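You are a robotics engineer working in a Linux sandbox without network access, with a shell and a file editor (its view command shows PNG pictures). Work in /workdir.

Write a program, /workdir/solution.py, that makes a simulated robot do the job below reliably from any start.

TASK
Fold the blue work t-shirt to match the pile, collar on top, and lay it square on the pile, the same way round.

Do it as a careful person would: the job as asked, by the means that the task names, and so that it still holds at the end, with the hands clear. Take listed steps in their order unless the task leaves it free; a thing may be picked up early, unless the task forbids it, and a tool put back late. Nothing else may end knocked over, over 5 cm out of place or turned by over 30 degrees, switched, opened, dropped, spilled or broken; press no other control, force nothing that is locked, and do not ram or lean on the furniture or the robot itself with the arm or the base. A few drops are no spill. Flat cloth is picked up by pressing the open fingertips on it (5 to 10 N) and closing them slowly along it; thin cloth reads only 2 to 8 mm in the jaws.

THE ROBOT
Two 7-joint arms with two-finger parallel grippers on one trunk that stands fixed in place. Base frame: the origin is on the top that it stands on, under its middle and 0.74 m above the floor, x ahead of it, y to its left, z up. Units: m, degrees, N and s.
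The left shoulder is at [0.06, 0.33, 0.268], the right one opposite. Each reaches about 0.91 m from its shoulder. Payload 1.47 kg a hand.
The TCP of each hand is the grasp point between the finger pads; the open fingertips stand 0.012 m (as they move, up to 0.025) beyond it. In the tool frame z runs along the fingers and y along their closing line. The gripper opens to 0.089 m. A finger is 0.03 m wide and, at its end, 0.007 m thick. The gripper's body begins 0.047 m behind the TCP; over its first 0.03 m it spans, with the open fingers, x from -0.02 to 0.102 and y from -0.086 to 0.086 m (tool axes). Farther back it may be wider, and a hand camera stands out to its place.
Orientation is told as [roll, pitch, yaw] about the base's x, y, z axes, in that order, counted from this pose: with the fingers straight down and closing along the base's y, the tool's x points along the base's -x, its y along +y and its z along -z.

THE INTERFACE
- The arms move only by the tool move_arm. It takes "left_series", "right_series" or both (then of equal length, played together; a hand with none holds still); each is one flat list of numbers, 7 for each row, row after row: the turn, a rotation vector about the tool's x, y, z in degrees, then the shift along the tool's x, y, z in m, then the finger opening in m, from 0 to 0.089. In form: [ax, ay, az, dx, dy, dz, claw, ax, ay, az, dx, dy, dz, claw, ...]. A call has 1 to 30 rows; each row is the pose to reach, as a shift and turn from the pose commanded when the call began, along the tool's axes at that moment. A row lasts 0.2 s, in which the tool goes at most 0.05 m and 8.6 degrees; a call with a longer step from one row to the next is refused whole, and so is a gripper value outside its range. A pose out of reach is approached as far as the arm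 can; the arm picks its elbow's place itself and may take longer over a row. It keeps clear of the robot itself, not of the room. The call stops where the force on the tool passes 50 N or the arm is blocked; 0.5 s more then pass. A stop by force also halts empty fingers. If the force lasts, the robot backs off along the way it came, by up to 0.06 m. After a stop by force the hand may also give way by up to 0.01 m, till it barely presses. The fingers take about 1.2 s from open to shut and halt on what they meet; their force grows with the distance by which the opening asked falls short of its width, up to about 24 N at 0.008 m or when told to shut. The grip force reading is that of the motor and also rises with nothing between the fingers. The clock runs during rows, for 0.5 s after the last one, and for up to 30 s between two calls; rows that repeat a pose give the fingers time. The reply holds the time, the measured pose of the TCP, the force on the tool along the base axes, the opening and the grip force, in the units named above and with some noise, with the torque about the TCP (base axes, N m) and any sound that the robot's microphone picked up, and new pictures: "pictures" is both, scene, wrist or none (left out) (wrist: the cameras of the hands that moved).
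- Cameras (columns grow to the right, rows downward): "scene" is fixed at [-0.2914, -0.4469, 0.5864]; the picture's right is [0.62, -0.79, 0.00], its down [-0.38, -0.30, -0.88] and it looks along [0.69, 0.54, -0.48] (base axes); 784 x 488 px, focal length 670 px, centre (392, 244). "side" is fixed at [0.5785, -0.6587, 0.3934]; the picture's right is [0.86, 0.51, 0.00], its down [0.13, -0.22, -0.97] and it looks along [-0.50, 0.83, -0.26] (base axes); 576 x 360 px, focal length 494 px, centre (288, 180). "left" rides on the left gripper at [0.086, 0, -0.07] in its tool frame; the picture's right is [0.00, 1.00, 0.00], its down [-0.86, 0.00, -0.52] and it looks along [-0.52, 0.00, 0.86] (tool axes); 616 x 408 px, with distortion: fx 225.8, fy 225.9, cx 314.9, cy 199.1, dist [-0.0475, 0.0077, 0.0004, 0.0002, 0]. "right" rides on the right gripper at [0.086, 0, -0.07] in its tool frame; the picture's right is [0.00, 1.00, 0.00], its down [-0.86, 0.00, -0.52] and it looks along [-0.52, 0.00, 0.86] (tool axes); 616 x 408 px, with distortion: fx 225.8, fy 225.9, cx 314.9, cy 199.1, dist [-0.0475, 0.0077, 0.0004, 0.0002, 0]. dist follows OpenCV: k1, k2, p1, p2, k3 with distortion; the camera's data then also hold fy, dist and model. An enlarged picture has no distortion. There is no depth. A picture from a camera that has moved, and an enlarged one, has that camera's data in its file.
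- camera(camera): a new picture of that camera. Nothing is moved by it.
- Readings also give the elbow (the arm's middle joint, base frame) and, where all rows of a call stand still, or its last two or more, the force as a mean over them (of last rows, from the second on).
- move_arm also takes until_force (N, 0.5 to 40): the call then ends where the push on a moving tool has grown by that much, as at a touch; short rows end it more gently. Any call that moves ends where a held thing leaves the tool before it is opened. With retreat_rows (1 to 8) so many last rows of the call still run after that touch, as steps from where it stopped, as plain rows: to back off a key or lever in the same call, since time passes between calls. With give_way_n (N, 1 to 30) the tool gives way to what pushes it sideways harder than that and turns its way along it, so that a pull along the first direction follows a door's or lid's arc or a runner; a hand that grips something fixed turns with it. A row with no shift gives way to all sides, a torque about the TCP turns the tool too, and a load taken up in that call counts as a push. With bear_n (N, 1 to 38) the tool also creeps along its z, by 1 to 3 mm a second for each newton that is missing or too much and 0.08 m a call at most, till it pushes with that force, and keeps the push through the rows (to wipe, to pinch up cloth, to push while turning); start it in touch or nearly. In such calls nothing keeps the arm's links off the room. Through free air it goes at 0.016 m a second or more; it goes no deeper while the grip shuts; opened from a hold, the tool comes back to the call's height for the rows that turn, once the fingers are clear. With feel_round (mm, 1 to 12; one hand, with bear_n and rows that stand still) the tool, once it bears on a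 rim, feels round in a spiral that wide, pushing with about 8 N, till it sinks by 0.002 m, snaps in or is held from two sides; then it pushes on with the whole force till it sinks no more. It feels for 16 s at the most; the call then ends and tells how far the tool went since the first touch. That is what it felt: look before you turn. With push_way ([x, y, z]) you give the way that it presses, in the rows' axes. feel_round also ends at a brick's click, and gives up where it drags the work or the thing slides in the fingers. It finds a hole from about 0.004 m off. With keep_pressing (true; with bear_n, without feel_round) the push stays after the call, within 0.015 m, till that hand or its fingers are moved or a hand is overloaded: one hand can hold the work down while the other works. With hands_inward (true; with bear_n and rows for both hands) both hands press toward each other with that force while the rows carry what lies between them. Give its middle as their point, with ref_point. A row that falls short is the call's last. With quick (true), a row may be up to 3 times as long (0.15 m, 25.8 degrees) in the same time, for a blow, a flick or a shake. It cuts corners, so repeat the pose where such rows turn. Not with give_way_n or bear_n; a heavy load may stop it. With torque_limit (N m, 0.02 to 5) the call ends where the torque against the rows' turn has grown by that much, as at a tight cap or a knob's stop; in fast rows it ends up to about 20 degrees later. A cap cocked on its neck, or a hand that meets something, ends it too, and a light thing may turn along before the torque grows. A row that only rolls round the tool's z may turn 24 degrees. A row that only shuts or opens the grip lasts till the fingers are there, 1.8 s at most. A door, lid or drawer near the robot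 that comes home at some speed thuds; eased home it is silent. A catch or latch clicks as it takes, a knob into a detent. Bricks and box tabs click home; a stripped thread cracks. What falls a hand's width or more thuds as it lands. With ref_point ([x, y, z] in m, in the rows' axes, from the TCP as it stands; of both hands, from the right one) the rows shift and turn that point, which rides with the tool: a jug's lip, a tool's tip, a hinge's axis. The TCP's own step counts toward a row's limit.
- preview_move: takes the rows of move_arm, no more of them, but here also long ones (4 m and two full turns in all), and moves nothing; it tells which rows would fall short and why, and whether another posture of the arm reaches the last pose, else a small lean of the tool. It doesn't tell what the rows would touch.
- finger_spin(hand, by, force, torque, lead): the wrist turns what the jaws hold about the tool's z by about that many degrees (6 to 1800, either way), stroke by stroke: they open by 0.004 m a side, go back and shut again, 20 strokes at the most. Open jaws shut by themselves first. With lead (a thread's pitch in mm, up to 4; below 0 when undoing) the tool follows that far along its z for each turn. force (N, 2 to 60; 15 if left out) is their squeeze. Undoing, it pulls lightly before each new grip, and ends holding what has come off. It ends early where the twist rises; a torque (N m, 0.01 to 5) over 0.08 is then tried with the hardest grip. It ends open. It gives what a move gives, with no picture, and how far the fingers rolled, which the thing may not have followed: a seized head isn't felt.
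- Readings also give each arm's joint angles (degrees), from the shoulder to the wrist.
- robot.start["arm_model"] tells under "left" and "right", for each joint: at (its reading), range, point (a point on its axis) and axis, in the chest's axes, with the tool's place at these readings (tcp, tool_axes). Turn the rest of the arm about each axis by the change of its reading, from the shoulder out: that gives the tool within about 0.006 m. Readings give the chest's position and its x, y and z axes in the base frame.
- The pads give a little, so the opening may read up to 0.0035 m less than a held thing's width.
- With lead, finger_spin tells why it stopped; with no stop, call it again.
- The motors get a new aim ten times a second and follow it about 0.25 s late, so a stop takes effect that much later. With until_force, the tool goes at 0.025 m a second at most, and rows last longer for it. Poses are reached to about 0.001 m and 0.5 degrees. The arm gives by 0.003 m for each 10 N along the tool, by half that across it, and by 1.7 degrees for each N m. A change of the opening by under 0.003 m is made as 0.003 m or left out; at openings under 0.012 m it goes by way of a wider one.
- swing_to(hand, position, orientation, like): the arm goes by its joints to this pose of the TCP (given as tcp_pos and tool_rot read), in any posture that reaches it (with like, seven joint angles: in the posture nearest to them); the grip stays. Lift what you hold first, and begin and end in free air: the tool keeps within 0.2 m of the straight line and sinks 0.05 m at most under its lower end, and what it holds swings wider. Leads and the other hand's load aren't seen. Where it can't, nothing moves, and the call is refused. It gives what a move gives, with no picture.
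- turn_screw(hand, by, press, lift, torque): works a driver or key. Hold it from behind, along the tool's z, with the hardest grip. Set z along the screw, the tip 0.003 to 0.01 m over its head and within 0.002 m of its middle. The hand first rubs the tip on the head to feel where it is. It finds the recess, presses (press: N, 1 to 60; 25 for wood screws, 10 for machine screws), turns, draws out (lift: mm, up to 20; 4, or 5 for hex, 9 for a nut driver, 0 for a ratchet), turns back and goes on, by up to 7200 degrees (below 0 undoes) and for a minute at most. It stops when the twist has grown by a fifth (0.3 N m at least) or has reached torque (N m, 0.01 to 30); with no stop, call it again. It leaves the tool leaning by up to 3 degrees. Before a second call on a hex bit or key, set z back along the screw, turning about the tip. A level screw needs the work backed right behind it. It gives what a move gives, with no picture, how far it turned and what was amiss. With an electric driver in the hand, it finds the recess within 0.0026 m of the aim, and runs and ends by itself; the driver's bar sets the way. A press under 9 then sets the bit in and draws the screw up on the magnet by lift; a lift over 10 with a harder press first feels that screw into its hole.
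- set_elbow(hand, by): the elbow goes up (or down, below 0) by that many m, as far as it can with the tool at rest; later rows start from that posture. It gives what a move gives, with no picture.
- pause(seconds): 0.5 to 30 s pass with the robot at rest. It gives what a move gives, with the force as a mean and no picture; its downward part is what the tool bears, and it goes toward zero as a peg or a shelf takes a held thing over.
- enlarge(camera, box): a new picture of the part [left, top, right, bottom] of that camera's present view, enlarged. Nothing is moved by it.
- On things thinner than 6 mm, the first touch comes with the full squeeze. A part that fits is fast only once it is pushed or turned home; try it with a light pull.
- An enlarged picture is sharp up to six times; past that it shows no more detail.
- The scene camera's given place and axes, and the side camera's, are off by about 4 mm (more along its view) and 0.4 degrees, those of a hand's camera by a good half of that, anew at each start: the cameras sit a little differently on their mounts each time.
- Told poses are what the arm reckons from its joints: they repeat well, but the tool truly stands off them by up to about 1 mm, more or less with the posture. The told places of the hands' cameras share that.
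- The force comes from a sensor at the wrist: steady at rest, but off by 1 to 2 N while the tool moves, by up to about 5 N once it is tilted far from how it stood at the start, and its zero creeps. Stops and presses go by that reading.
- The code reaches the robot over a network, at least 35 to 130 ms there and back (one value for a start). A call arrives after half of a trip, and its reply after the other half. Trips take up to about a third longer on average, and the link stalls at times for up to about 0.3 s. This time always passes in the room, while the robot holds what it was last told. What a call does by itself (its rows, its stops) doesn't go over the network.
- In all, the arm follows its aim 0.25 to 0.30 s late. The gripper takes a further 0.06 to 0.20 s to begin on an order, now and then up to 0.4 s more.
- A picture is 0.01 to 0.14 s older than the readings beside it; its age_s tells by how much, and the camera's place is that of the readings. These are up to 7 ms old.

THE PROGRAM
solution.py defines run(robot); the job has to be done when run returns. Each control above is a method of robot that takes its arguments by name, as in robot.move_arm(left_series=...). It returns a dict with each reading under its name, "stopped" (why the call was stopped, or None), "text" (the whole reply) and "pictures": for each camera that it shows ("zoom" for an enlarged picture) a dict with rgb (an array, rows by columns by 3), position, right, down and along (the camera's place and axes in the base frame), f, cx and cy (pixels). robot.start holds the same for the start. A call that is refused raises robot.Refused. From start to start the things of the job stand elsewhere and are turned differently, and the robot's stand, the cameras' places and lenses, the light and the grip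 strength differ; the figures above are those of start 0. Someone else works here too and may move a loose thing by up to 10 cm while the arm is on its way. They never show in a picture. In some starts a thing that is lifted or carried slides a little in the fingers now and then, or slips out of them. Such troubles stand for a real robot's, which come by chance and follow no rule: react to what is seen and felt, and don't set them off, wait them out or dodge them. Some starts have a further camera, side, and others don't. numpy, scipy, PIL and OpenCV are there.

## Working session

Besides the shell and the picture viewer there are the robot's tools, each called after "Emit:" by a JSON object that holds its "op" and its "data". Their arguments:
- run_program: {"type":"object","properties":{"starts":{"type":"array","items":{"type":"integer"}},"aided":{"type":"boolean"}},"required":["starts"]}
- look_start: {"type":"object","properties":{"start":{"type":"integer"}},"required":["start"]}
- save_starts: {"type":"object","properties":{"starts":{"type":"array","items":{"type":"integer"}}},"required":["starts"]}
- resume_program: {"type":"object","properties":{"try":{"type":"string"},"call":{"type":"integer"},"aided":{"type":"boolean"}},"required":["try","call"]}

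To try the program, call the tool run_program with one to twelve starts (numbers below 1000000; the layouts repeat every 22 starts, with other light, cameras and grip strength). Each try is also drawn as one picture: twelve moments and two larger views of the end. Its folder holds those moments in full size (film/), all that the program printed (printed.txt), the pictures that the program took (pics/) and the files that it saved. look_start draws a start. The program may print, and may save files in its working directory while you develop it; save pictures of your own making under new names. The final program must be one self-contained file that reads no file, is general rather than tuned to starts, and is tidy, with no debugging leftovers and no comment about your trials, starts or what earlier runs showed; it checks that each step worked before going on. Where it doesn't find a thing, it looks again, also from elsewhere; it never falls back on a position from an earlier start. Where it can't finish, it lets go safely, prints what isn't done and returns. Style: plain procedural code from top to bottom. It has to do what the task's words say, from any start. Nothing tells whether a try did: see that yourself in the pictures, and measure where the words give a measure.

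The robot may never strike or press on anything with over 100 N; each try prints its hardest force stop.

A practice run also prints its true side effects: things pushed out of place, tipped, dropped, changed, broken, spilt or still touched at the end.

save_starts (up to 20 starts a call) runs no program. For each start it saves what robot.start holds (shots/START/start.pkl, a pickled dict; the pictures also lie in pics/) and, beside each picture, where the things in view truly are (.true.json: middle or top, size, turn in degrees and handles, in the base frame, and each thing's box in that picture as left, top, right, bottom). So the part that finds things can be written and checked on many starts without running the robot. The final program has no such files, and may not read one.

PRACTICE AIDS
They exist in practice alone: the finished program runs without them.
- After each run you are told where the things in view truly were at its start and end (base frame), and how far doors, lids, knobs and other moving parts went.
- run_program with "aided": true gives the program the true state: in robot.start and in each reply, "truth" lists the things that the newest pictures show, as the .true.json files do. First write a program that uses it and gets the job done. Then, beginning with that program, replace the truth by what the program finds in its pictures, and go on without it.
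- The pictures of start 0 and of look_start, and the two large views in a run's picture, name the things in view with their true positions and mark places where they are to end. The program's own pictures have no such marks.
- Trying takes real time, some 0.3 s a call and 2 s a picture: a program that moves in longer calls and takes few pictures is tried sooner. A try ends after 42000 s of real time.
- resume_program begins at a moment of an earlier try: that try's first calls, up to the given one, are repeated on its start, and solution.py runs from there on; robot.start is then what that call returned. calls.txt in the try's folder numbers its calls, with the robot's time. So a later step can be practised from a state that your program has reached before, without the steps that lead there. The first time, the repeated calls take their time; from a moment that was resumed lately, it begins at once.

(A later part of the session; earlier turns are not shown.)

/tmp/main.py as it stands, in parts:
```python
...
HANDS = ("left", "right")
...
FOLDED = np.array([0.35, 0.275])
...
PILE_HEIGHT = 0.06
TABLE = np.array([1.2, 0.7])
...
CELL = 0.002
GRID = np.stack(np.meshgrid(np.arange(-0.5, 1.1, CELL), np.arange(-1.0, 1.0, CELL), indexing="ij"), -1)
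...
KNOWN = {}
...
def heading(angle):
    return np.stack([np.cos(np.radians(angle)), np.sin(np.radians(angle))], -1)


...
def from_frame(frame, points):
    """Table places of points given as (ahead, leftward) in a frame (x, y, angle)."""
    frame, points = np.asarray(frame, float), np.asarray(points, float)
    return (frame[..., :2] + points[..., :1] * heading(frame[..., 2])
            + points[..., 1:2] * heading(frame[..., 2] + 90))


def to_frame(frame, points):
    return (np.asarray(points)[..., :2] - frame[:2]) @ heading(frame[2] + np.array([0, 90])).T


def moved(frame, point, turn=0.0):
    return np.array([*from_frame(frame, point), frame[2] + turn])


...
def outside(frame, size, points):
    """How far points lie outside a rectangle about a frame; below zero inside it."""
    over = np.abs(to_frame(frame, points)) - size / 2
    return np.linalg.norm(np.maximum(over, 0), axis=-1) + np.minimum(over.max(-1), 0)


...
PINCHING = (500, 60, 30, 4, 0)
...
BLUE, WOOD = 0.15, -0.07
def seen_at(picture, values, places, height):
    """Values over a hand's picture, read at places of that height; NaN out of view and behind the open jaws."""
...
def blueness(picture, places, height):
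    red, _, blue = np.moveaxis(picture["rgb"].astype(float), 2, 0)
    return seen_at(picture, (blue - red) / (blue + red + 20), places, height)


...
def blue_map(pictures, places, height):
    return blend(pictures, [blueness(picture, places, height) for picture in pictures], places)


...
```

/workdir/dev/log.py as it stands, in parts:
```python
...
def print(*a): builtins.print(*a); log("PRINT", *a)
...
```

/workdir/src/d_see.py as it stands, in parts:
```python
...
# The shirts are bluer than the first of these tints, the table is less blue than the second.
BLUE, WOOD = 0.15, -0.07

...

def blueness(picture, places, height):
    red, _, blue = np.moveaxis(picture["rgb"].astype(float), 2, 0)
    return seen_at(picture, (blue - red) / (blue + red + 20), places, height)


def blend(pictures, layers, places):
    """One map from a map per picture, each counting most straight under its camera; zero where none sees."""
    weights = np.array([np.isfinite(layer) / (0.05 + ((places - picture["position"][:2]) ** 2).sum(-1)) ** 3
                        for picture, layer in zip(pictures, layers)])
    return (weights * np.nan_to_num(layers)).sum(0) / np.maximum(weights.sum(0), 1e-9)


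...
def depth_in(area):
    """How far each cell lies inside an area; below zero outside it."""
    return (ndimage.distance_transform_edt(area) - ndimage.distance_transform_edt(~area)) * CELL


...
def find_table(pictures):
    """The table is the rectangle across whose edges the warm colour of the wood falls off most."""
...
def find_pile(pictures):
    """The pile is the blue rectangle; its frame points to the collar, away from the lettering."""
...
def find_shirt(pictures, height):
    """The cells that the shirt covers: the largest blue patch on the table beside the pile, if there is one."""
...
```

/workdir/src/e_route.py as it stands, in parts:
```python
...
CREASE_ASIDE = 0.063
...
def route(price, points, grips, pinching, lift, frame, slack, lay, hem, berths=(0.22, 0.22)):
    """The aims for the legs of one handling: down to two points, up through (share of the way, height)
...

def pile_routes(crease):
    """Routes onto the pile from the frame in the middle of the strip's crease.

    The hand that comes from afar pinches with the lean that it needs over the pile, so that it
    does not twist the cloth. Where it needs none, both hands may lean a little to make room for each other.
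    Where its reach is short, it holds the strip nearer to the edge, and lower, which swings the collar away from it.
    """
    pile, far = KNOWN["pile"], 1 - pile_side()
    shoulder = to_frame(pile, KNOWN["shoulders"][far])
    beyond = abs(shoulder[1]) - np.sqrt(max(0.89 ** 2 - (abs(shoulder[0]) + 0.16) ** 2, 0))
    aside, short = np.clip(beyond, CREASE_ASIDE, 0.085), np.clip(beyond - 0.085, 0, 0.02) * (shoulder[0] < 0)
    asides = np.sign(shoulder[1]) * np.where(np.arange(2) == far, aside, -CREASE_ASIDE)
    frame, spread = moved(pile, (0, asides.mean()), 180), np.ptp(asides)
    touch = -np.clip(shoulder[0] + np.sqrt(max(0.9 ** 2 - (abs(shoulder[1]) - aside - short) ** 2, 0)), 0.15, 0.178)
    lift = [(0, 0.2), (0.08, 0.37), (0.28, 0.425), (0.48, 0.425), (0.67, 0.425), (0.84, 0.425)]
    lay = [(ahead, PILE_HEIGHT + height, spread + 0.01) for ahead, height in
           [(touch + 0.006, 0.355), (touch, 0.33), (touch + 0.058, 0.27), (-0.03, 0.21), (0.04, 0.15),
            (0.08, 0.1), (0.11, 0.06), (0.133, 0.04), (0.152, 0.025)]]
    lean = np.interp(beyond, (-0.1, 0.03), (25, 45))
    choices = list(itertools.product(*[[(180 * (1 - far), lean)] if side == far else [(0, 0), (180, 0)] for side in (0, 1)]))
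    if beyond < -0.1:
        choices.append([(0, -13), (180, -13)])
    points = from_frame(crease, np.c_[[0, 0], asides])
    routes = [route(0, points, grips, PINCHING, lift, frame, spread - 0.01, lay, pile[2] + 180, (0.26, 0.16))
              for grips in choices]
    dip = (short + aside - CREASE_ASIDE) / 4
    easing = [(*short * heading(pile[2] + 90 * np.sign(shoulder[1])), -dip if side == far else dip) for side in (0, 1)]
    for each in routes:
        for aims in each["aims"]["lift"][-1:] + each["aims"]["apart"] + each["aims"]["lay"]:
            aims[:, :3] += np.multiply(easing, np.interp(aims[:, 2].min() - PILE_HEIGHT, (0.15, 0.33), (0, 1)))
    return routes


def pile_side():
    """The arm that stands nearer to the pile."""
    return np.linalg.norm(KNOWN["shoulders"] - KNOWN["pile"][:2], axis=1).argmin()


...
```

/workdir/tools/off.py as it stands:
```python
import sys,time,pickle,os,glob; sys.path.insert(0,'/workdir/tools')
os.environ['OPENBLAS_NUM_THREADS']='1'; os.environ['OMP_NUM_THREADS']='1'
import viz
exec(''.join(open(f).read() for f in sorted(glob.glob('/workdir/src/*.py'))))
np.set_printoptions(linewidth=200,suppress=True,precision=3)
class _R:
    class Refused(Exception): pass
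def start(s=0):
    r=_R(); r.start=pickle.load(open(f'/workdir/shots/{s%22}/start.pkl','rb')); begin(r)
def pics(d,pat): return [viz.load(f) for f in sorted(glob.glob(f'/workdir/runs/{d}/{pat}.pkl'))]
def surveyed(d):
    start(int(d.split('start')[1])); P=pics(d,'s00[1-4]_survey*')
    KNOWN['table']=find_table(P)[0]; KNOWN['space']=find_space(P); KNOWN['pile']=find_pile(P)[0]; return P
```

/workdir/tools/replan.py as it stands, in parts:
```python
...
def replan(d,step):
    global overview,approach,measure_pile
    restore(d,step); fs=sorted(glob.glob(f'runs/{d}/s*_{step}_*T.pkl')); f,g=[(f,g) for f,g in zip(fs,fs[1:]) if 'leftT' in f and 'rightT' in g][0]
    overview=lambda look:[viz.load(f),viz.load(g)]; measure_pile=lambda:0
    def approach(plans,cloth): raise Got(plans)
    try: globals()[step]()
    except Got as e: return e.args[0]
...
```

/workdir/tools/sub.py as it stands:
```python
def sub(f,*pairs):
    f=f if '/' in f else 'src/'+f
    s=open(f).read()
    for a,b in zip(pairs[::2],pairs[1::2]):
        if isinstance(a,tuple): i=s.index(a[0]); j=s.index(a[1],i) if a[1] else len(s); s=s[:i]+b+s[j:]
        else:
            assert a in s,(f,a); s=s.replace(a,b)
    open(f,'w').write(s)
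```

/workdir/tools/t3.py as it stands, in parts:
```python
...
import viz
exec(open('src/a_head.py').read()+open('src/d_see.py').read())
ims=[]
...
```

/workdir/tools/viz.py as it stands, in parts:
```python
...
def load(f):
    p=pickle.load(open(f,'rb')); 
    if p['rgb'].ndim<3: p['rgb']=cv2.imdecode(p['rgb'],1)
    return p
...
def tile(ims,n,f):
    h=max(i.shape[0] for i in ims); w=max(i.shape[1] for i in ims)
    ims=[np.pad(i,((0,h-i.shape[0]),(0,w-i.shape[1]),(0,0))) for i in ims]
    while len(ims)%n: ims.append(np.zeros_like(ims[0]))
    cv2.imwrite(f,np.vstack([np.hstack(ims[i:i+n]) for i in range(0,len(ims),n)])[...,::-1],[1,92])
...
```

```bash
cd /workdir && ls runs/032_start134 | grep survey; cat > /tmp/a.py <<'E'
exec(open('/workdir/tools/off.py').read())
P=pics('032_start134','s0*survey*')
ims=[p['rgb'] for p in (P[0],P[2],P[6])]
for Q in P[:4],P[6:10]:
    t=blue_map(Q,GRID,.05); ims.append(cv2.resize(cv2.applyColorMap(np.uint8(np.clip(t*400+128,0,255)),cv2.COLORMAP_JET)[::-1,::-1]*np.uint8(np.abs(t-BLUE)>.004)[...,None],(510,408)))
for p in P[:10]:
    t=blueness(p,GRID,.05); m=outside(np.array([.234,.567,-4.5]),FOLDED,GRID)<-.02; w=(outside(np.array([.265,.185,90]),TABLE,GRID)<-.02)&(t<0)
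    print(p['position'],np.isfinite(t[m]).mean().round(2),np.nanpercentile(t[m],[10,50,90]),np.nanpercentile(t[w],[10,50,90]))
viz.tile(ims,3,'view/a.jpg')
E
python3 /tmp/a.py 2>/dev/null; cat tools/p4plan.py; grep -h find_pile runs/03*/log.txt runs/029*/log.txt | sed 's/.*float32(//' | cut -c1-5 | tr '\n' ' '
```

```text
s001_survey_leftT.pkl
s002_survey_rightT.pkl
s003_survey_leftT.pkl
s004_survey_rightT.pkl
s005_survey_leftT.pkl
s006_survey_rightT.pkl
s007_survey_leftT.pkl
s008_survey_rightT.pkl
s009_survey_leftT.pkl
s010_survey_rightT.pkl
s011_survey_leftT.pkl
[0.459 0.241 0.625] 1.0 [0.111 0.177 0.196] [-0.32  -0.272 -0.161]
[ 0.458 -0.24   0.627] 0.9 [0.103 0.173 0.2  ] [-0.294 -0.256 -0.111]
[0.49  0.241 0.647] 0.02 [0.136 0.174 0.189] [-0.323 -0.283 -0.204]
[ 0.488 -0.239  0.648] 0.72 [0.13  0.179 0.203] [-0.299 -0.266 -0.219]
[0.463 0.279 0.642] 1.0 [0.117 0.177 0.195] [-0.326 -0.286 -0.189]
[ 0.462 -0.277  0.643] 0.0 [nan nan nan] [-0.282 -0.251 -0.137]
[0.458 0.24  0.626] 1.0 [0.11  0.177 0.195] [-0.319 -0.272 -0.162]
[ 0.458 -0.239  0.627] 0.9 [0.102 0.173 0.201] [-0.295 -0.256 -0.108]
[0.49  0.241 0.647] 0.02 [0.131 0.176 0.193] [-0.323 -0.283 -0.199]
[ 0.489 -0.239  0.649] 0.75 [0.126 0.18  0.202] [-0.3   -0.266 -0.219]
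exec(open('tools/replan.py').read())
def show(p,detail=True):
  run=np.concatenate([p[k] for k in p['aims']]); aims=np.concatenate(list(p['aims'].values()))
  F=faults(run,aims,1)**2; top=sorted([(F[:,j].sum(),NAMES[j],F[:,j].argmax()) for j in range(F.shape[1])])[::-1][:7]
  print(' cost',round(p['cost']),realinfo(run),' '.join('%s@%d:%.1f'%(n,k,v) for v,n,k in top if v>.3))
  if detail:
    for i in (0,1):
      _,_,tp,T=arm_chain(i,run[:,i]); I=lambda a:' '.join('%3d'%x for x in np.round(a))
      o=heading(bearing(aims[:,i,:2]-aims[:,1-i,:2])); print('   out  ',I(np.degrees(np.arctan2(-(T[:,:2,2]*o).sum(1),-T[:,2,2]))),'\n   twist',I(wrapped(bearing(T[:,:2,1])-bearing(aimed_axes(aims[:,i])[:,:2,1]))),'\n   roll ',I(np.degrees(np.arcsin(T[:,2,1]))),'\n   err  ',I(1000*np.linalg.norm(held_point(tp,T)-aims[:,i,:3],axis=1)))
      print('   z.way',I(100*T[:,:2,2]@heading(p['hem'])))
    print(run[[2,-2]].round().reshape(2,14))
if sys.argv[0].endswith('p4plan.py'):
 for s in sys.argv[2:]:
  P=replan(s.replace('/','_start'),'lay_on_pile'); print(s,KNOWN['pile'],[round(q['cost']) for q in P])
  for p in P[:int(sys.argv[1])]: show(p)
0.949 0.916 0.942 0.939 0.920 0.918 0.935 0.922 0.924 0.916 0.935 0.916 0.923 0.806 0.806 0.910 0.936 0.942 0.947 0.902 0.946 0.957 0.952 0.930 0.940 0.931 
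```

View /workdir/view/a.jpg

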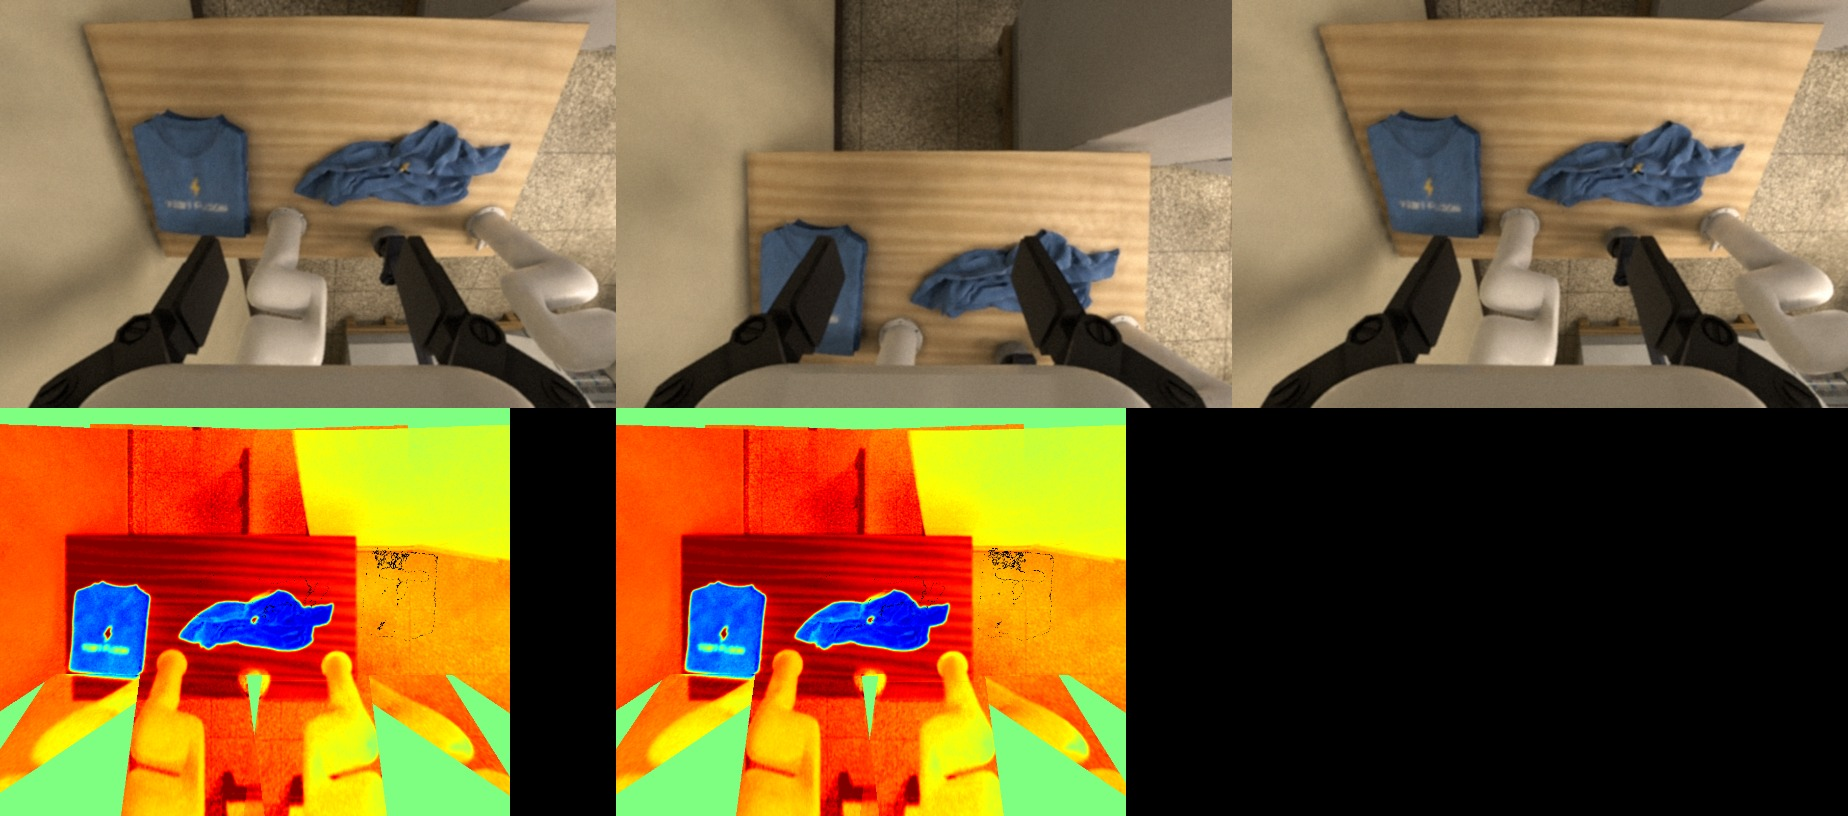

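Emit:
{"op": "save_starts", "data": {"starts": [1000,1001,1002,1003,1004,1005,1006,1007,1008,1009,1010,1011,1012,1013,1014,1015,1016,1017,1018,1019]}}

```text
shots/1000: start.pkl, pics/000_scene.true.json, pics/000_right.true.json, pics/000_left.true.json, pics/000_side.true.json
shots/1001: start.pkl, pics/000_scene.true.json, pics/000_right.true.json, pics/000_left.true.json, pics/000_side.true.json
shots/1002: start.pkl, pics/000_scene.true.json, pics/000_right.true.json, pics/000_left.true.json, pics/000_side.true.json
shots/1003: start.pkl, pics/000_scene.true.json, pics/000_right.true.json, pics/000_left.true.json, pics/000_side.true.json
shots/1004: start.pkl, pics/000_scene.true.json, pics/000_right.true.json, pics/000_left.true.json, pics/000_side.true.json
shots/1005: start.pkl, pics/000_scene.true.json, pics/000_right.true.json, pics/000_left.true.json, pics/000_side.true.json
shots/1006: start.pkl, pics/000_scene.true.json, pics/000_right.true.json, pics/000_left.true.json, pics/000_side.true.json
shots/1007: start.pkl, pics/000_scene.true.json, pics/000_right.true.json, pics/000_left.true.json, pics/000_side.true.json
shots/1008: start.pkl, pics/000_scene.true.json, pics/000_right.true.json, pics/000_left.true.json, pics/000_side.true.json
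shots/1009: start.pkl, pics/000_scene.true.json, pics/000_right.true.json, pics/000_left.true.json, pics/000_side.true.json
shots/1010: start.pkl, pics/000_scene.true.json, pics/000_right.true.json, pics/000_left.true.json, pics/000_side.true.json
shots/1011: start.pkl, pics/000_scene.true.json, pics/000_right.true.json, pics/000_left.true.json, pics/000_side.true.json
shots/1012: start.pkl, pics/000_scene.true.json, pics/000_right.true.json, pics/000_left.true.json, pics/000_side.true.json
shots/1013: start.pkl, pics/000_scene.true.json, pics/000_right.true.json, pics/000_left.true.json, pics/000_side.true.json
shots/1014: start.pkl, pics/000_scene.true.json, pics/000_right.true.json, pics/000_left.true.json, pics/000_side.true.json
shots/1015: start.pkl, pics/000_scene.true.json, pics/000_right.true.json, pics/000_left.true.json, pics/000_side.true.json
shots/1016: start.pkl, pics/000_scene.true.json, pics/000_right.true.json, pics/000_left.true.json, pics/000_side.true.json
shots/1017: start.pkl, pics/000_scene.true.json, pics/000_right.true.json, pics/000_left.true.json, pics/000_side.true.json
shots/1018: start.pkl, pics/000_scene.true.json, pics/000_right.true.json, pics/000_left.true.json, pics/000_side.true.json
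shots/1019: start.pkl, pics/000_scene.true.json, pics/000_right.true.json, pics/000_left.true.json, pics/000_side.true.json
```

Emit:
{"op": "save_starts", "data": {"starts": [1020,1021,1022,1023,1024,1025,1026,1027,1028,1029,1030,1031,1032,1033,1034,1035,1036,1037,1038,1039]}}

```text
shots/1020: start.pkl, pics/000_scene.true.json, pics/000_right.true.json, pics/000_left.true.json, pics/000_side.true.json
shots/1021: start.pkl, pics/000_scene.true.json, pics/000_right.true.json, pics/000_left.true.json, pics/000_side.true.json
shots/1022: start.pkl, pics/000_scene.true.json, pics/000_right.true.json, pics/000_left.true.json, pics/000_side.true.json
shots/1023: start.pkl, pics/000_scene.true.json, pics/000_right.true.json, pics/000_left.true.json, pics/000_side.true.json
shots/1024: start.pkl, pics/000_scene.true.json, pics/000_right.true.json, pics/000_left.true.json, pics/000_side.true.json
shots/1025: start.pkl, pics/000_scene.true.json, pics/000_right.true.json, pics/000_left.true.json, pics/000_side.true.json
shots/1026: start.pkl, pics/000_scene.true.json, pics/000_right.true.json, pics/000_left.true.json, pics/000_side.true.json
shots/1027: start.pkl, pics/000_scene.true.json, pics/000_right.true.json, pics/000_left.true.json, pics/000_side.true.json
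shots/1028: start.pkl, pics/000_scene.true.json, pics/000_right.true.json, pics/000_left.true.json, pics/000_side.true.json
shots/1029: start.pkl, pics/000_scene.true.json, pics/000_right.true.json, pics/000_left.true.json, pics/000_side.true.json
shots/1030: start.pkl, pics/000_scene.true.json, pics/000_right.true.json, pics/000_left.true.json, pics/000_side.true.json
shots/1031: start.pkl, pics/000_scene.true.json, pics/000_right.true.json, pics/000_left.true.json, pics/000_side.true.json
shots/1032: start.pkl, pics/000_scene.true.json, pics/000_right.true.json, pics/000_left.true.json, pics/000_side.true.json
shots/1033: start.pkl, pics/000_scene.true.json, pics/000_right.true.json, pics/000_left.true.json, pics/000_side.true.json
shots/1034: start.pkl, pics/000_scene.true.json, pics/000_right.true.json, pics/000_left.true.json, pics/000_side.true.json
shots/1035: start.pkl, pics/000_scene.true.json, pics/000_right.true.json, pics/000_left.true.json, pics/000_side.true.json
shots/1036: start.pkl, pics/000_scene.true.json, pics/000_right.true.json, pics/000_left.true.json, pics/000_side.true.json
shots/1037: start.pkl, pics/000_scene.true.json, pics/000_right.true.json, pics/000_left.true.json, pics/000_side.true.json
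shots/1038: start.pkl, pics/000_scene.true.json, pics/000_right.true.json, pics/000_left.true.json, pics/000_side.true.json
shots/1039: start.pkl, pics/000_scene.true.json, pics/000_right.true.json, pics/000_left.true.json, pics/000_side.true.json
```

Emit:
{"op": "save_starts", "data": {"starts": [1040,1041,1042,1043,1044,1045,1046,1047,1048,1049,1050,1051,1052,1053,1054,1055,1056,1057,1058,1059]}}

```text
shots/1040: start.pkl, pics/000_scene.true.json, pics/000_right.true.json, pics/000_left.true.json, pics/000_side.true.json
shots/1041: start.pkl, pics/000_scene.true.json, pics/000_right.true.json, pics/000_left.true.json, pics/000_side.true.json
shots/1042: start.pkl, pics/000_scene.true.json, pics/000_right.true.json, pics/000_left.true.json, pics/000_side.true.json
shots/1043: start.pkl, pics/000_scene.true.json, pics/000_right.true.json, pics/000_left.true.json, pics/000_side.true.json
shots/1044: start.pkl, pics/000_scene.true.json, pics/000_right.true.json, pics/000_left.true.json, pics/000_side.true.json
shots/1045: start.pkl, pics/000_scene.true.json, pics/000_right.true.json, pics/000_left.true.json, pics/000_side.true.json
shots/1046: start.pkl, pics/000_scene.true.json, pics/000_right.true.json, pics/000_left.true.json, pics/000_side.true.json
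shots/1047: start.pkl, pics/000_scene.true.json, pics/000_right.true.json, pics/000_left.true.json, pics/000_side.true.json
shots/1048: start.pkl, pics/000_scene.true.json, pics/000_right.true.json, pics/000_left.true.json, pics/000_side.true.json
shots/1049: start.pkl, pics/000_scene.true.json, pics/000_right.true.json, pics/000_left.true.json, pics/000_side.true.json
shots/1050: start.pkl, pics/000_scene.true.json, pics/000_right.true.json, pics/000_left.true.json, pics/000_side.true.json
shots/1051: start.pkl, pics/000_scene.true.json, pics/000_right.true.json, pics/000_left.true.json, pics/000_side.true.json
shots/1052: start.pkl, pics/000_scene.true.json, pics/000_right.true.json, pics/000_left.true.json, pics/000_side.true.json
shots/1053: start.pkl, pics/000_scene.true.json, pics/000_right.true.json, pics/000_left.true.json, pics/000_side.true.json
shots/1054: start.pkl, pics/000_scene.true.json, pics/000_right.true.json, pics/000_left.true.json, pics/000_side.true.json
shots/1055: start.pkl, pics/000_scene.true.json, pics/000_right.true.json, pics/000_left.true.json, pics/000_side.true.json
shots/1056: start.pkl, pics/000_scene.true.json, pics/000_right.true.json, pics/000_left.true.json, pics/000_side.true.json
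shots/1057: start.pkl, pics/000_scene.true.json, pics/000_right.true.json, pics/000_left.true.json, pics/000_side.true.json
shots/1058: start.pkl, pics/000_scene.true.json, pics/000_right.true.json, pics/000_left.true.json, pics/000_side.true.json
shots/1059: start.pkl, pics/000_scene.true.json, pics/000_right.true.json, pics/000_left.true.json, pics/000_side.true.json
```

```bash
cd /workdir && cat > tools/tints.py <<'E'
exec(open('/workdir/tools/off.py').read())
def tint(p): r,_,b=np.moveaxis(cv2.GaussianBlur(p['rgb'],(0,0),1.5).astype(float),2,0); return (b-r)/(b+r+20)
rows=[]
for f in sorted(glob.glob('shots/*/start.pkl')):
    S=pickle.load(open(f,'rb'))
    for h in HANDS:
        p=S['pictures'][h]; t=tint(p); n=np.median(t[380:,220:400]); L=np.median(p['rgb'][380:,220:400]); u=t[:230]
        b=u[u>n+.18]; w=u[u<n-.08]
        rows.append((int(f.split('/')[1]),n,L,np.median(b) if len(b)>500 else np.nan,np.median(w)))
R=np.array(rows); print(len(R)); print(np.nanpercentile(np.c_[R[:,1:],R[:,3]-R[:,1],R[:,4]-R[:,1]],[0,2,10,50,90,98,100],axis=0)); print(R[np.argsort(R[:,3])[:6]])
rows=[]
for d in sorted(glob.glob('runs/02[2-9]*')+glob.glob('runs/03*')):
    fs=sorted(glob.glob(d+'/s*open_hem_*T.pkl'))[:2]
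    for f in fs:
        p=viz.load(f); K=p['known']; t=blueness(p,GRID[::2,::2],.05); G=GRID[::2,::2]; n=np.median(tint(p)[380:,220:400])
        m=(outside(K['pile'],FOLDED,G)<-.03)&np.isfinite(t); tb=(outside(K['table'],TABLE,G)<-.02)&(outside(K['pile'],FOLDED,G)>.05)
        rows.append((int(d.split('start')[1]),n,np.median(t[m]) if m.sum()>200 else np.nan,np.median(t[tb&(t>n+.18)]),np.median(t[tb&(t<n-.08)])))
R=np.array(rows); print(len(R),'neutral pile shirt wood | minus neutral | pile-wood, shirt-wood'); print(np.nanpercentile(np.c_[R[:,1:],R[:,2:]-R[:,1:2],R[:,2:4]-R[:,4:]],[0,2,10,50,90,98,100],axis=0)); print(R[np.argsort(R[:,2])[:4]])
E
python3 tools/tints.py
```

```text
200
[[ -0.141  79.      0.176  -0.291   0.217  -0.228]
 [ -0.118  96.94    0.191  -0.271   0.268  -0.199]
 [ -0.096 112.9     0.219  -0.247   0.282  -0.186]
 [ -0.05  154.      0.264  -0.205   0.315  -0.153]
 [ -0.002 224.1     0.303  -0.154   0.339  -0.123]
 [  0.027 254.      0.324  -0.124   0.368  -0.109]
 [  0.09  255.      0.371  -0.097   0.381  -0.099]]
[[  21.      -0.113  209.       0.176   -0.288]
 [1052.      -0.093  219.       0.187   -0.287]
 [1033.      -0.112  177.       0.189   -0.291]
 [1050.      -0.077  204.       0.189   -0.268]
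 [1049.      -0.118  190.       0.191   -0.266]
 [1039.      -0.075  204.       0.196   -0.263]]
120 neutral pile shirt wood | minus neutral | pile-wood, shirt-wood
[[-0.161  0.164  0.2   -0.287  0.239  0.259 -0.181  0.41   0.429]
 [-0.152  0.177  0.203 -0.28   0.25   0.306 -0.173  0.413  0.455]
 [-0.11   0.197  0.234 -0.251  0.26   0.324 -0.167  0.425  0.47 ]
 [-0.072  0.246  0.269 -0.209  0.32   0.343 -0.137  0.459  0.482]
 [-0.028  0.288  0.306 -0.173  0.359  0.356 -0.12   0.479  0.491]
 [ 0.029  0.317  0.35  -0.132  0.367  0.365 -0.117  0.486  0.496]
 [ 0.051  0.369  0.379 -0.094  0.37   0.368 -0.114  0.49   0.497]]
[[ 44.     -0.102   0.164   0.236  -0.251]
 [134.     -0.089   0.171   0.234  -0.262]
 [134.     -0.148   0.176   0.2    -0.287]
 [ 94.     -0.076   0.177   0.247  -0.237]]
```

```bash
cd /workdir && cat > /tmp/a.py <<'E'
exec(open('/workdir/tools/off.py').read())
def tint(p): r,_,b=np.moveaxis(p['rgb'].astype(float),2,0); return (b-r)/(b+r+20)
rows=[]; G=GRID[::3,::3]
for d in sorted(glob.glob('runs/02[2-9]*')+glob.glob('runs/03*')):
    for f in sorted(glob.glob(d+'/s*.pkl')):
        m=re.search(r'(survey|open_hem|lay_flat|fold_sides|lay_on_pile|check_pile)_(left|right)(T?).pkl',f)
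        if not m: continue
        p=viz.load(f); K=p['known']
        if K['table'] is None: continue
        T=tint(p); n=np.median(T[380:,220:400]); lo,hi=np.percentile(ndimage.uniform_filter(T,9),[4,98]); t=seen_at(p,ndimage.uniform_filter(T,3),G,.03)
        mp=(outside(K['pile'],FOLDED,G)<-.04)&(t>n+.1); tb=(outside(K['table'],TABLE,G)<-.02)&(outside(K['pile'],FOLDED,G)>.05)&(t>n+.18)
        rows.append((int(d.split('start')[1]),len(m.group(3)),n,lo,hi,np.median(t[mp]) if mp.sum()>300 else np.nan,np.median(t[tb]) if tb.sum()>300 else np.nan))
R=np.array(rows)
for k in 1,0:
    Q=R[R[:,1]==k]; print('high' if k else 'hover',len(Q))
    for name,e in ('none',0*Q[:,2]),('neutral',Q[:,2]),('lo',Q[:,3]),('hi',Q[:,4]),('lo+hi',Q[:,3:5].mean(1)):
        print('  ',name.ljust(8),'pile',np.nanpercentile(Q[:,5]-e,[0,2,50,98,100]),'shirt',np.nanpercentile(Q[:,6]-e,[0,2,50,98,100]))
E
python3 /tmp/a.py
```

```text
high 737
   none     pile [0.167 0.177 0.252 0.324 0.371] shirt [0.175 0.207 0.28  0.348 0.39 ]
   neutral  pile [0.237 0.249 0.327 0.378 0.394] shirt [0.258 0.307 0.354 0.392 0.404]
   lo       pile [0.422 0.43  0.494 0.516 0.526] shirt [0.461 0.485 0.509 0.53  0.537]
   hi       pile [-0.094 -0.087 -0.025 -0.004 -0.002] shirt [-0.045 -0.021 -0.006  0.003  0.006]
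   lo+hi    pile [0.169 0.171 0.233 0.255 0.262] shirt [0.208 0.234 0.252 0.265 0.267]
hover 564
   none     pile [0.134 0.143 0.211 0.285 0.325] shirt [0.158 0.201 0.275 0.354 0.391]
   neutral  pile [0.193 0.197 0.255 0.32  0.331] shirt [0.24  0.275 0.321 0.38  0.504]
   lo       pile [0.386 0.398 0.445 0.497 0.504] shirt [0.375 0.455 0.506 0.534 0.54 ]
   hi       pile [-0.138 -0.124 -0.09  -0.041 -0.038] shirt [-0.09  -0.069 -0.022 -0.005 -0.003]
   lo+hi    pile [0.133 0.14  0.177 0.227 0.231] shirt [0.162 0.2   0.242 0.262 0.266]
```

```bash
cd /workdir && cat > /tmp/e.py <<'E'
exec(open('/workdir/tools/sub.py').read())
sub('d_see.py',('def blueness','def blend'),'''def blueness(picture, places, height):
    """The tint at some places, freed of the picture's colour cast by way of the wood, the warmest colour in view."""
    red, _, blue = np.moveaxis(picture["rgb"].astype(float), 2, 0)
    tint = (blue - red) / (blue + red + 20)
    cast = np.percentile(ndimage.uniform_filter(tint, 9), 4) + 0.235
    return seen_at(picture, tint - np.clip(cast, -0.1, 0.1), places, height)


''','BLUE, WOOD = 0.15,','BLUE, WOOD = 0.13,')
E
python3 /tmp/e.py; cat > /tmp/a.py <<'E'
exec(open('/workdir/tools/off.py').read())
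new=blueness
def old(picture, places, height):
    red, _, blue = np.moveaxis(picture["rgb"].astype(float), 2, 0)
    return seen_at(picture, (blue - red) / (blue + red + 20), places, height)-.02
rows=[]
for d in sorted(glob.glob('runs/02[7-9]*')+glob.glob('runs/03*')):
    fs=sorted(glob.glob(d+'/s*T.pkl'))
    for f,g in zip(fs,fs[1:]):
        if 'leftT' in f and 'rightT' in g and not re.search('survey|check',f+g):
            P=[viz.load(f),viz.load(g)]; KNOWN.update(P[0]['known'])
            blueness=old; a=find_shirt(P,.006); blueness=new; b=find_shirt(P,.006)
            if a is None or b is None: print(f,a is None,b is None); continue
            da=depth_in(a); rows.append((-da[b].min(),da[~b].max(),(b.sum()-a.sum())*CELL**2/1.7))
            if max(rows[-1])>.009: print(f,np.round(rows[-1],4))
    if os.path.exists(d+'/s004_survey_rightT.pkl'):
        P=pics(d[5:],'s00[1-4]_survey*')
        if d[5:8] in('030','032'): print(d,find_pile(P),find_table(P),KNOWN['table'])
print(np.percentile(rows,[0,50,100],axis=0))
E
python3 /tmp/a.py
```

```text
runs/028_start81/s014_lay_flat_leftT.pkl [-0.002  0.01  -0.001]
runs/028_start90/s006_open_hem_leftT.pkl [ 0.012 -0.002  0.003]
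runs/028_start90/s020_fold_sides_leftT.pkl [ 0.013 -0.002  0.002]
runs/030_start112 (array([ 0.229,  0.566, -6.   ]), np.float32(0.9583544)) (array([ 0.263,  0.185, 90.5  ]), np.float64(0.5578989330090974)) [ 0.263  0.185 90.5  ]
runs/030_start26 (array([  0.373,  -0.256, 179.5  ]), np.float32(0.91898537)) (array([ 0.235,  0.12 , 90.   ]), np.float64(0.6147188864256206)) [ 0.235  0.12  90.   ]
runs/030_start53 (array([   0.639,   -0.325, -135.   ]), np.float32(0.9422228)) (array([  0.296,  -0.173, 135.   ]), np.float64(0.7423446554886667)) [  0.296  -0.173 135.   ]
runs/030_start67 (array([   0.601,   -0.419, -141.5  ]), np.float32(0.94019526)) (array([  0.307,  -0.17 , 135.   ]), np.float64(0.698043522081877)) [  0.307  -0.17  135.   ]
runs/030_start69 (array([   0.366,   -0.249, -174.   ]), np.float32(0.92731386)) (array([ 0.239,  0.109, 90.5  ]), np.float64(0.6328660237161737)) [ 0.239  0.109 90.5  ]
runs/030_start72 (array([  0.208,  -0.57 , 176.   ]), np.float32(0.9186675)) (array([ 0.14 , -0.185, 90.   ]), np.float64(0.5434233539982846)) [ 0.14  -0.185 90.   ]
runs/032_start115/s006_open_hem_leftT.pkl [ 0.011 -0.002  0.003]
runs/032_start115/s012_lay_flat_leftT.pkl [ 0.01  -0.002  0.002]
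runs/032_start115/s018_fold_sides_leftT.pkl [ 0.011 -0.002  0.003]
runs/032_start115 (array([   0.545,   -0.448, -127.   ]), np.float32(0.93906647)) (array([  0.302,  -0.166, 134.5  ]), np.float64(0.5463766223505924)) [  0.302  -0.166 134.5  ]
runs/032_start134/s012_open_hem_leftT.pkl [ 0.018 -0.002  0.004]
runs/032_start134/s018_lay_flat_leftT.pkl [ 0.015 -0.002  0.003]
runs/032_start134/s033_lay_on_pile_leftT.pkl [ 0.012 -0.002  0.003]
runs/032_start134 (array([ 0.229,  0.567, -6.5  ]), np.float32(0.9642054)) (array([ 0.265,  0.185, 90.   ]), np.float64(0.5785665938728733)) [ 0.265  0.185 90.   ]
runs/032_start62 (array([   0.577,   -0.438, -141.   ]), np.float32(0.93976563)) (array([  0.302,  -0.173, 134.5  ]), np.float64(0.7406733362298262)) [  0.302  -0.173 134.5  ]
runs/032_start89 (array([   0.596,   -0.42 , -141.5  ]), np.float32(0.9448831)) (array([  0.3 ,  -0.17, 135.  ]), np.float64(0.6425043055885716)) [  0.3   -0.17 135.  ]
runs/032_start91 (array([   0.369,   -0.245, -174.5  ]), np.float32(0.93484867)) (array([ 0.24 ,  0.115, 90.   ]), np.float64(0.6670333084307218)) [ 0.24   0.115 90.   ]
runs/032_start94 (array([  0.208,  -0.567, 175.   ]), np.float32(0.91044253)) (array([ 0.143, -0.179, 89.5  ]), np.float64(0.5240200394078305)) [ 0.143 -0.179 89.5  ]
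[[-0.002 -0.002 -0.002]
 [ 0.002 -0.002  0.   ]
 [ 0.018  0.01   0.004]]
```

```bash
cd /workdir && cat tools/replan.py; cat > /tmp/e.py <<'E'
exec(open('/workdir/tools/sub.py').read())
sub('e_route.py',('def pile_routes','def pile_side'),'''def pile_routes(crease):
    """Routes onto the pile from the frame in the middle of the strip's crease.

    The collar is let down beyond the pile, as far as the arms allow, and is drawn smooth over the pile's edge.
    The hands twist the strip into one arch for that, and pinch with a lean that will not push its sides in.
    Where the reach of the far hand is short, it holds the strip nearer to the edge, and lower, which swings the
    collar away from it.
    """
    pile, far = KNOWN["pile"], 1 - pile_side()
    (ahead, aside), (near_ahead, near_aside) = to_frame(pile, KNOWN["shoulders"][[far, 1 - far]])
    beyond = abs(aside) - np.sqrt(max(0.89 ** 2 - (abs(ahead) + 0.16) ** 2, 0))
    hold, short = np.clip(beyond, CREASE_ASIDE, 0.085), np.clip(beyond - 0.085, 0, 0.02) * (ahead < 0)
    holds = np.sign(aside) * np.where(np.arange(2) == far, hold, -CREASE_ASIDE)
    touch = np.clip(ahead + np.sqrt(max(0.905 ** 2 - (abs(aside) - hold - short) ** 2, 0)), 0.155,
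                    0.215 if abs(near_aside) > FOLDED[1] / 2 else min(0.215, abs(near_ahead) - 0.12))
    lift = [(0, 0.2), (0.08, 0.37), (0.28, 0.425), (0.48, 0.425), (0.67, 0.425), (0.84, 0.425)]
    lay = [(along, PILE_HEIGHT + height, np.ptp(holds) + 0.01) for along, height in
           [(0.006 - touch, 0.355), (-touch, 0.33), (0.028 - touch, 0.27), (0.02 - touch / 2, 0.21), (0.025, 0.15),
            (0.08, 0.1), (0.11, 0.06), (0.13, 0.04), (0.148, 0.025)]]
    lean, twist, ease = (np.interp(beyond, (-0.1, 0.03), values) for values in ((25, 45), (CUP_D, 22), (0, 10)))
    far_grips = [(180 * (1 - far), lean)] + [(180 * far, -lean)] * int(beyond < -0.1)
    near_grips = [(180 * far, ease), (180 * (1 - far), -ease)]
    routes = [route(0, from_frame(crease, np.c_[[0, 0], holds]), grips, PINCHING, lift, moved(pile, (0, holds.mean()), 180),
                    np.ptp(holds) - 0.01, lay, pile[2] + 180, (0.26, 0.16))
              for grips in itertools.product(*[far_grips if side == far else near_grips for side in (0, 1)])]
    dip = (short + hold - CREASE_ASIDE) / 4
    landing = [(*short * heading(pile[2] + 90 * np.sign(aside)), -dip if side == far else dip, twist * np.sign(holds[side]))
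               for side in (0, 1)]
    for each in routes:
        for aims in each["aims"]["lift"][-1:] + each["aims"]["apart"] + each["aims"]["lay"]:
            aims[:, :4] += np.multiply(landing, np.interp(aims[:, 2].min() - PILE_HEIGHT, (0.1, 0.27), (0, 1)))
            aims[1 - far, [2, 4]] -= 0.0003 * ease, aims[1 - far, 4]
    return routes


CUP_D = 12
''')
sub('tools/p4plan.py',"P=replan(","CUP_D=float(os.environ.get('CUP',CUP_D)); P=replan(")
E
python3 /tmp/e.py; (python3 tools/p4plan.py 1 032/89 032/134 032/91 > /tmp/o1 2>&1 &  python3 tools/p4plan.py 1 032/115 032/94 031/42 > /tmp/o2 2>&1; wait); cat /tmp/o1 /tmp/o2 | grep -vE 'z.way|^ ?\['
```

```text
# redo the planning of one step offline from a run's pictures: replan(run, step) -> plans
__name__='x'
exec(open('/workdir/tools/plantest.py').read())
class Got(Exception): pass
def restore(d,step):
    start(int(d.split('start')[1])); n=re.search(r'\[(\d+) \d+\] == '+step,open(f'runs/{d}/log.txt').read()).group(1)
    k,sp,_=pickle.load(open(f'runs/{d}/known_{n}.pk','rb')); KNOWN.update(k,space=np.float64(sp))
def replan(d,step):
    global overview,approach,measure_pile
    restore(d,step); fs=sorted(glob.glob(f'runs/{d}/s*_{step}_*T.pkl')); f,g=[(f,g) for f,g in zip(fs,fs[1:]) if 'leftT' in f and 'rightT' in g][0]
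    overview=lambda look:[viz.load(f),viz.load(g)]; measure_pile=lambda:0
    def approach(plans,cloth): raise Got(plans)
    try: globals()[step]()
    except Got as e: return e.args[0]
def nearest(q):
    for i in (0,1):
        b=balls_of(i,q[None,i])[0]; D=np.linalg.norm(b[4:,None]-STAND_BALLS[:,:3],axis=-1)-RADII[4:,None]-STAND_BALLS[:,3]; a,c=np.unravel_index(D.argmin(),D.shape)
        E=np.linalg.norm(b[11:,None]-b[:5],axis=-1)-RADII[11:,None]-RADII[:5]; e,f=np.unravel_index(E.argmin(),E.shape)
        print('   ',HANDS[i],q[i].round(),'ball',a+4,b[a+4],'stand',STAND_BALLS[c],'%.3f'%D.min(),'self',e+11,f,'%.3f'%E.min())
032/89 [   0.595   -0.426 -142.893] [22, 29, 33, 33]
 cost 22 dq 6 hard 0.0 0.082 0.053 body 0.027 arms 0.015 Llean@9:1.4 Rlevel@9:1.4 Rlean@11:1.1 Rlean@11:1.0 Rtwist@10:0.8 Rtwist@9:0.7 Lreg@5:0.5
   out    50  49  50  51  48  51  53  58  68  81  80  77  70  63  59  58  55  54  54  58 
   twist   0   0   0   0   1   0   0  -2  -7   2  -1  -1   0   0   0  -1   0   0   0  -1 
   roll   -2   0   0  -3 -10  -6   1   5  11  -2   1   3   2   0   0   1   0   0   0   0 
   err     1   0   0   1   1   0   1   1   3   2   1   1   0   0   0   0   0   0   0   2
   out     6   6   3 -11   6  11   6  -4 -11 -26 -31 -41 -36 -23 -13  -8  -6  -5  -5  -7 
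   twist   0   0   0   1   1  -1  -1   0   2  -7  -7  -5  -2   0   0   0   0   0   0   0 
   roll   -4   0   0 -15 -10  -1   5   6   7 -11  -9 -10 -11  -2   2   2   1   1   1   5 
   err     4   0   0   3   3   1   1   1   2   2   1   1   0   0   0   0   0   0   0   1
032/134 [ 0.226  0.579 -5.457] [53, 60, 68, 68]
 cost 53 dq 4 hard 0.0 0.036 0.289 body 0.021 arms 0.017 Rlevel@18:13.2 Rtwist@18:7.2 Rtwist@18:7.1 Llevel@18:2.4 Rtip@9:2.1 Rtip@9:1.8 Rlean@18:1.6
   out     9  11  14  12   3   4   5   4   0  -1  -5  -6  -1   8  17  17  17  16  16  17 
   twist   0   0   0   0   0   0   0   0   2  -1   0   0   0   0   1  -1  -2  -1  -1  -7 
   roll   -2   0   0  -1  -5  -5  -1   0   0  -1  -2  -2   0   3   7  13  13  14  14  26 
   err     1   0   0   0   1   0   0   0   1   6   1   0   0   0   0   0   1   1   2   8
   out    49  46  44  47  48  50  52  59  69  82  79  74  59  46  39  39  44  49  52  50 
   twist  -1   0   0   0   1   0   0  -2  -7   2   2   2   1   0   2   5  11  17  20  22 
   roll   -3   0   0  -1  -7  -5  -1   3   6  -7  -2  -1  -2  -1  -6 -22 -36 -41 -44 -43 
   err     1   0   0   1   0   0   0   0   1   9   1   0   0   0   0   1   2   2   4  17
032/91 [   0.365   -0.247 -175.352] [19, 22, 27, 30]
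 cost 19 dq 2 hard 0.0 0.049 0.056 body 0.057 arms 0.013 Llean@2:4.9 Rlean@2:2.4 Rlevel@12:1.0 Llean@2:0.7 Rlean@2:0.5 Lreg@12:0.3 Llean@2:0.3
   out     8   2  -1   7  15  14  15  20  25  32  31  30  27  28  29  29  28  27  27  29 
   twist   0   0   0   1   0   1   0  -1   0   0   0   0   0   0   0   0   0   0   0   0 
   roll    0   0   0  -4   0   4   3  -1  -1   0   1   0   0  -1  -1  -1   0   0   0   4 
   err     4   0   0   2   0   1   0   0   0   0   0   0   0   0   0   0   0   0   0   1
   out    13  15  17  23  17  15   9   3   4   1   1   3   5   4   2   2   0  -1  -2  -3 
   twist   0   0   0  -1  -1   1   1   1   2   0   0   0   0   0   0   0   0   0   0   0 
   roll   -2   0   0 -11 -17  -8   0   4   1   6   7  11  11   3   1   0   0   0  -1  -6 
   err     1   0   0   1   1   1   0   1   1   0   0   0   0   0   0   0   0   0   0   1
032/115 [   0.546   -0.456 -128.058] [15, 21, 21, 21]
 cost 15 dq 1 hard 0.0 0.068 0.226 body 0.103 arms 0.017 Llean@9:1.1 Ltip@9:0.8 Ltwist@8:0.8 Llevel@8:0.8 Llean@8:0.5 Rreg@11:0.3
   out    50  47  45  47  31  27  28  36  48  83  81  77  65  55  49  46  44  44  44  48 
   twist   0   0   0  -2  -1  -1  -1  -3  -8  -3  -2  -2   1   0   0   0   0   0   0   0 
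   roll    2   0   0   5  14  15  18  24  33   5   1   1   0   0   0   1   0   0   0   1 
   err     1   0   0   1   1   1   1   2   3   5   0   0   0   0   0   0   0   0   0   1
   out     8  11  11   5  -5  -2   3   5   1  -3  -5  -2   2   5   5   4   4   4   3   1 
   twist   0   0   0  -1   0   0   0   0   2  -1   0   0   0   0   0   0   0   0   0   0 
   roll   -2   0   0  -8 -10  -6  -8  -6   0   5   4   2   1   0   0   0   0   0   0  -3 
   err     1   0   0   1   1   0   1   0   0   3   0   0   0   0   0   0   0   0   0   1
032/94 [  0.194  -0.578 173.72 ] [26, 31, 41, 140]
 cost 26 dq 5 hard 0.3 0.035 0.159 body 0.064 arms 0.015 Rlevel@16:1.5 Rreg@18:1.1 Ltwist@6:0.5 Llevel@6:0.5 Rreg@18:0.4 Llean@1:0.4 Llean@1:0.4
   out    35  38  39  39  29  29  50  59  64  59  56  53  47  45  46  47  49  51  54  56 
   twist   0   0   0   2   1   1   7   0  -5   0   0   0   0   0   0   0   0   0   2   0 
   roll   -2   0   0  -8 -15 -19 -29  -9   1   0   0   0   0   0  -1   0   0  -1  -4  -3 
   err     1   0   0   1   1   1   4   0   1   0   0   0   0   0   0   0   0   0   0   2
   out    14  10   5  20  19  20  11   4   7   8   5   3   5   4   1   0  -6 -12 -14 -14 
   twist   0   0   0   2   1   2  -1   0   2   0   0   2   1  -2  -2  -1  -1  -1   0   0 
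   roll   -2   0   0   4  -5  -2   3  -5 -11  -2   0  -1  -6  -6  -6 -10 -12 -10  -9   1 
   err     4   0   0   2   1   1   1   1   1   0   0   0   0   0   0   0   0   0   0   1
031/42 [   0.353   -0.236 -170.66 ] [18, 21, 27, 33]
 cost 18 dq 3 hard 0.0 0.050 0.054 body 0.061 arms 0.013 Llean@2:4.7 Rlean@2:2.3 Rlevel@11:0.8 Llean@2:0.7 Rlean@2:0.5 Lreg@12:0.4
   out     8   2   0   7  14  13  15  20  25  31  30  29  26  25  26  26  25  25  24  26 
   twist   0   0   0   1   0   1   0  -1   0   0   0   0   0   0   0   0   0   0   0   0 
   roll    0   0   0  -4   1   6   3   0   0   0   0   0   0  -1  -1  -1   0   0   0   5 
   err     4   0   0   2   0   1   0   0   0   0   0   0   0   0   0   0   0   0   0   1
   out    13  14  17  23  18  16  10   5   6   5   6   9  10   6   4   3   2   2   1   0 
   twist   0   0   0  -1  -1   1   1   1   2   0   0   0   0   0   0   0   0   0   0   0 
   roll   -2   0   0 -11 -18  -8   0   4   0   5   5   9   9   3   1   0   0   0   0  -5 
   err     1   0   0   1   1   1   0   1   1   0   0   0   0   0   0   0   0   0   0   1
```

```bash
cd /workdir && grep -c CUP_D src/e_route.py; cat tools/lat.py; python3 tools/flare.py '022*,023*,024*,025*,027*,028*,029*,031*,032*' > /tmp/flare.txt 2>/tmp/err; tail -3 /tmp/err; tail -12 /tmp/flare.txt | cut -c1-170
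```

```text
2
# sideways places in P4 (mm, + = near side): hands at hang and at the end, height difference, neck and centre
exec(open('/workdir/tools/off.py').read())
num=lambda s:np.array(re.findall(r'-?\d+\.?\d*',s),float)
for d in sorted(sum([glob.glob('runs/'+a) for a in sys.argv[1].split(',')],[])):
    L=open(d+'/log.txt').read()
    if '== check_pile' not in L: continue
    L=L[L.rindex('== lay_on_pile'):L.index('== check_pile')]; fs=sorted(glob.glob(d+'/s*check_pile*'))
    p=pickle.load(open(fs[0],'rb')); F=p['known']['pile']; t=[t for t in p['truth'] if t['name'].startswith('blue')][0]
    a,b=L.split(' taut '); hang=num(re.findall(r'  at ([^\n]*?) err',a)[-1]).reshape(2,3); A=[num(x).reshape(2,3) for x in re.findall(r'  at ([^\n]*?) err',b)]
    o=np.argsort(-to_frame(F,hang)[:,1]); g=lambda h:np.int32(1000*np.c_[to_frame(F,h),h[:,2]][o]).ravel()
    print(d[5:].replace('start',''),'lean',num(re.search(r'lean (\[.*?\])',b).group(1))[o],'hang',g(hang),'z27',g(A[0]),'end',g(A[-2]),'N',np.int32(1000*to_frame(F,t['neck'])),'C',np.int32(1000*to_frame(F,t['centre'])))
032_115 laid wall [126 132 135 104] p  62 w 7.9 pack [135 134 142] flare  27 cuff [103 -73] -> [129  12] hem 31 -> 58
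       held far  [146 132 133 124] p  70 w 6.8 pack [144 150 153] flare  39 cuff [ 97 -72] -> [151  41] hem 88 -> 91
032_134 laid wall [140 132 128 126] p  66 w 7.7 pack [125 135 148] flare   8 cuff [ 92 -71] -> [117  33] hem 78 -> 49
       held far  [133 123 125 123] p  44 w 8.0 pack [132 128 124] flare  14 cuff [ 87 -79] -> [164  38] hem 53 -> 16
032_62 laid wall [132 129 126 123] p  59 w 7.0 pack [137 128 129] flare  -9 cuff [100 -83] -> [127   6] hem 64 -> 34
       held far  [139 129 131 131] p  48 w 6.4 pack [134 140 139] flare  23 cuff [104 -75] -> [163  23] hem 43 -> 62
032_89 laid wall [147 139 133 128] p  71 w 8.0 pack [133 133 138] flare   9 cuff [ 96 -70] -> [144  47] hem 63 -> 54
       held far  [121 121 121 123] p  34 w 7.2 pack [129 131 138] flare  15 cuff [ 90 -76] -> [153  16] hem 37 -> 84
032_91 held wall [120 116 120 123] p  45 w 6.3 pack [131 148 166] flare  48 cuff [ 94 -89] -> [161  12] hem 32 -> 122
       laid far  [150 141 140 130] p  72 w 7.2 pack [148 142 139] flare   3 cuff [ 97 -53] -> [127  17] hem 97 -> 19
032_94 laid wall [160 127 123 113] p  65 w 6.7 pack [129 127 121] flare   9 cuff [ 67 -56] -> [123 -23] hem 90 -> 16
       held far  [117 124 130 136] p  65 w 8.0 pack [137 157 174] flare  36 cuff [114 -72] -> [163  58] hem 27 -> 102
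```

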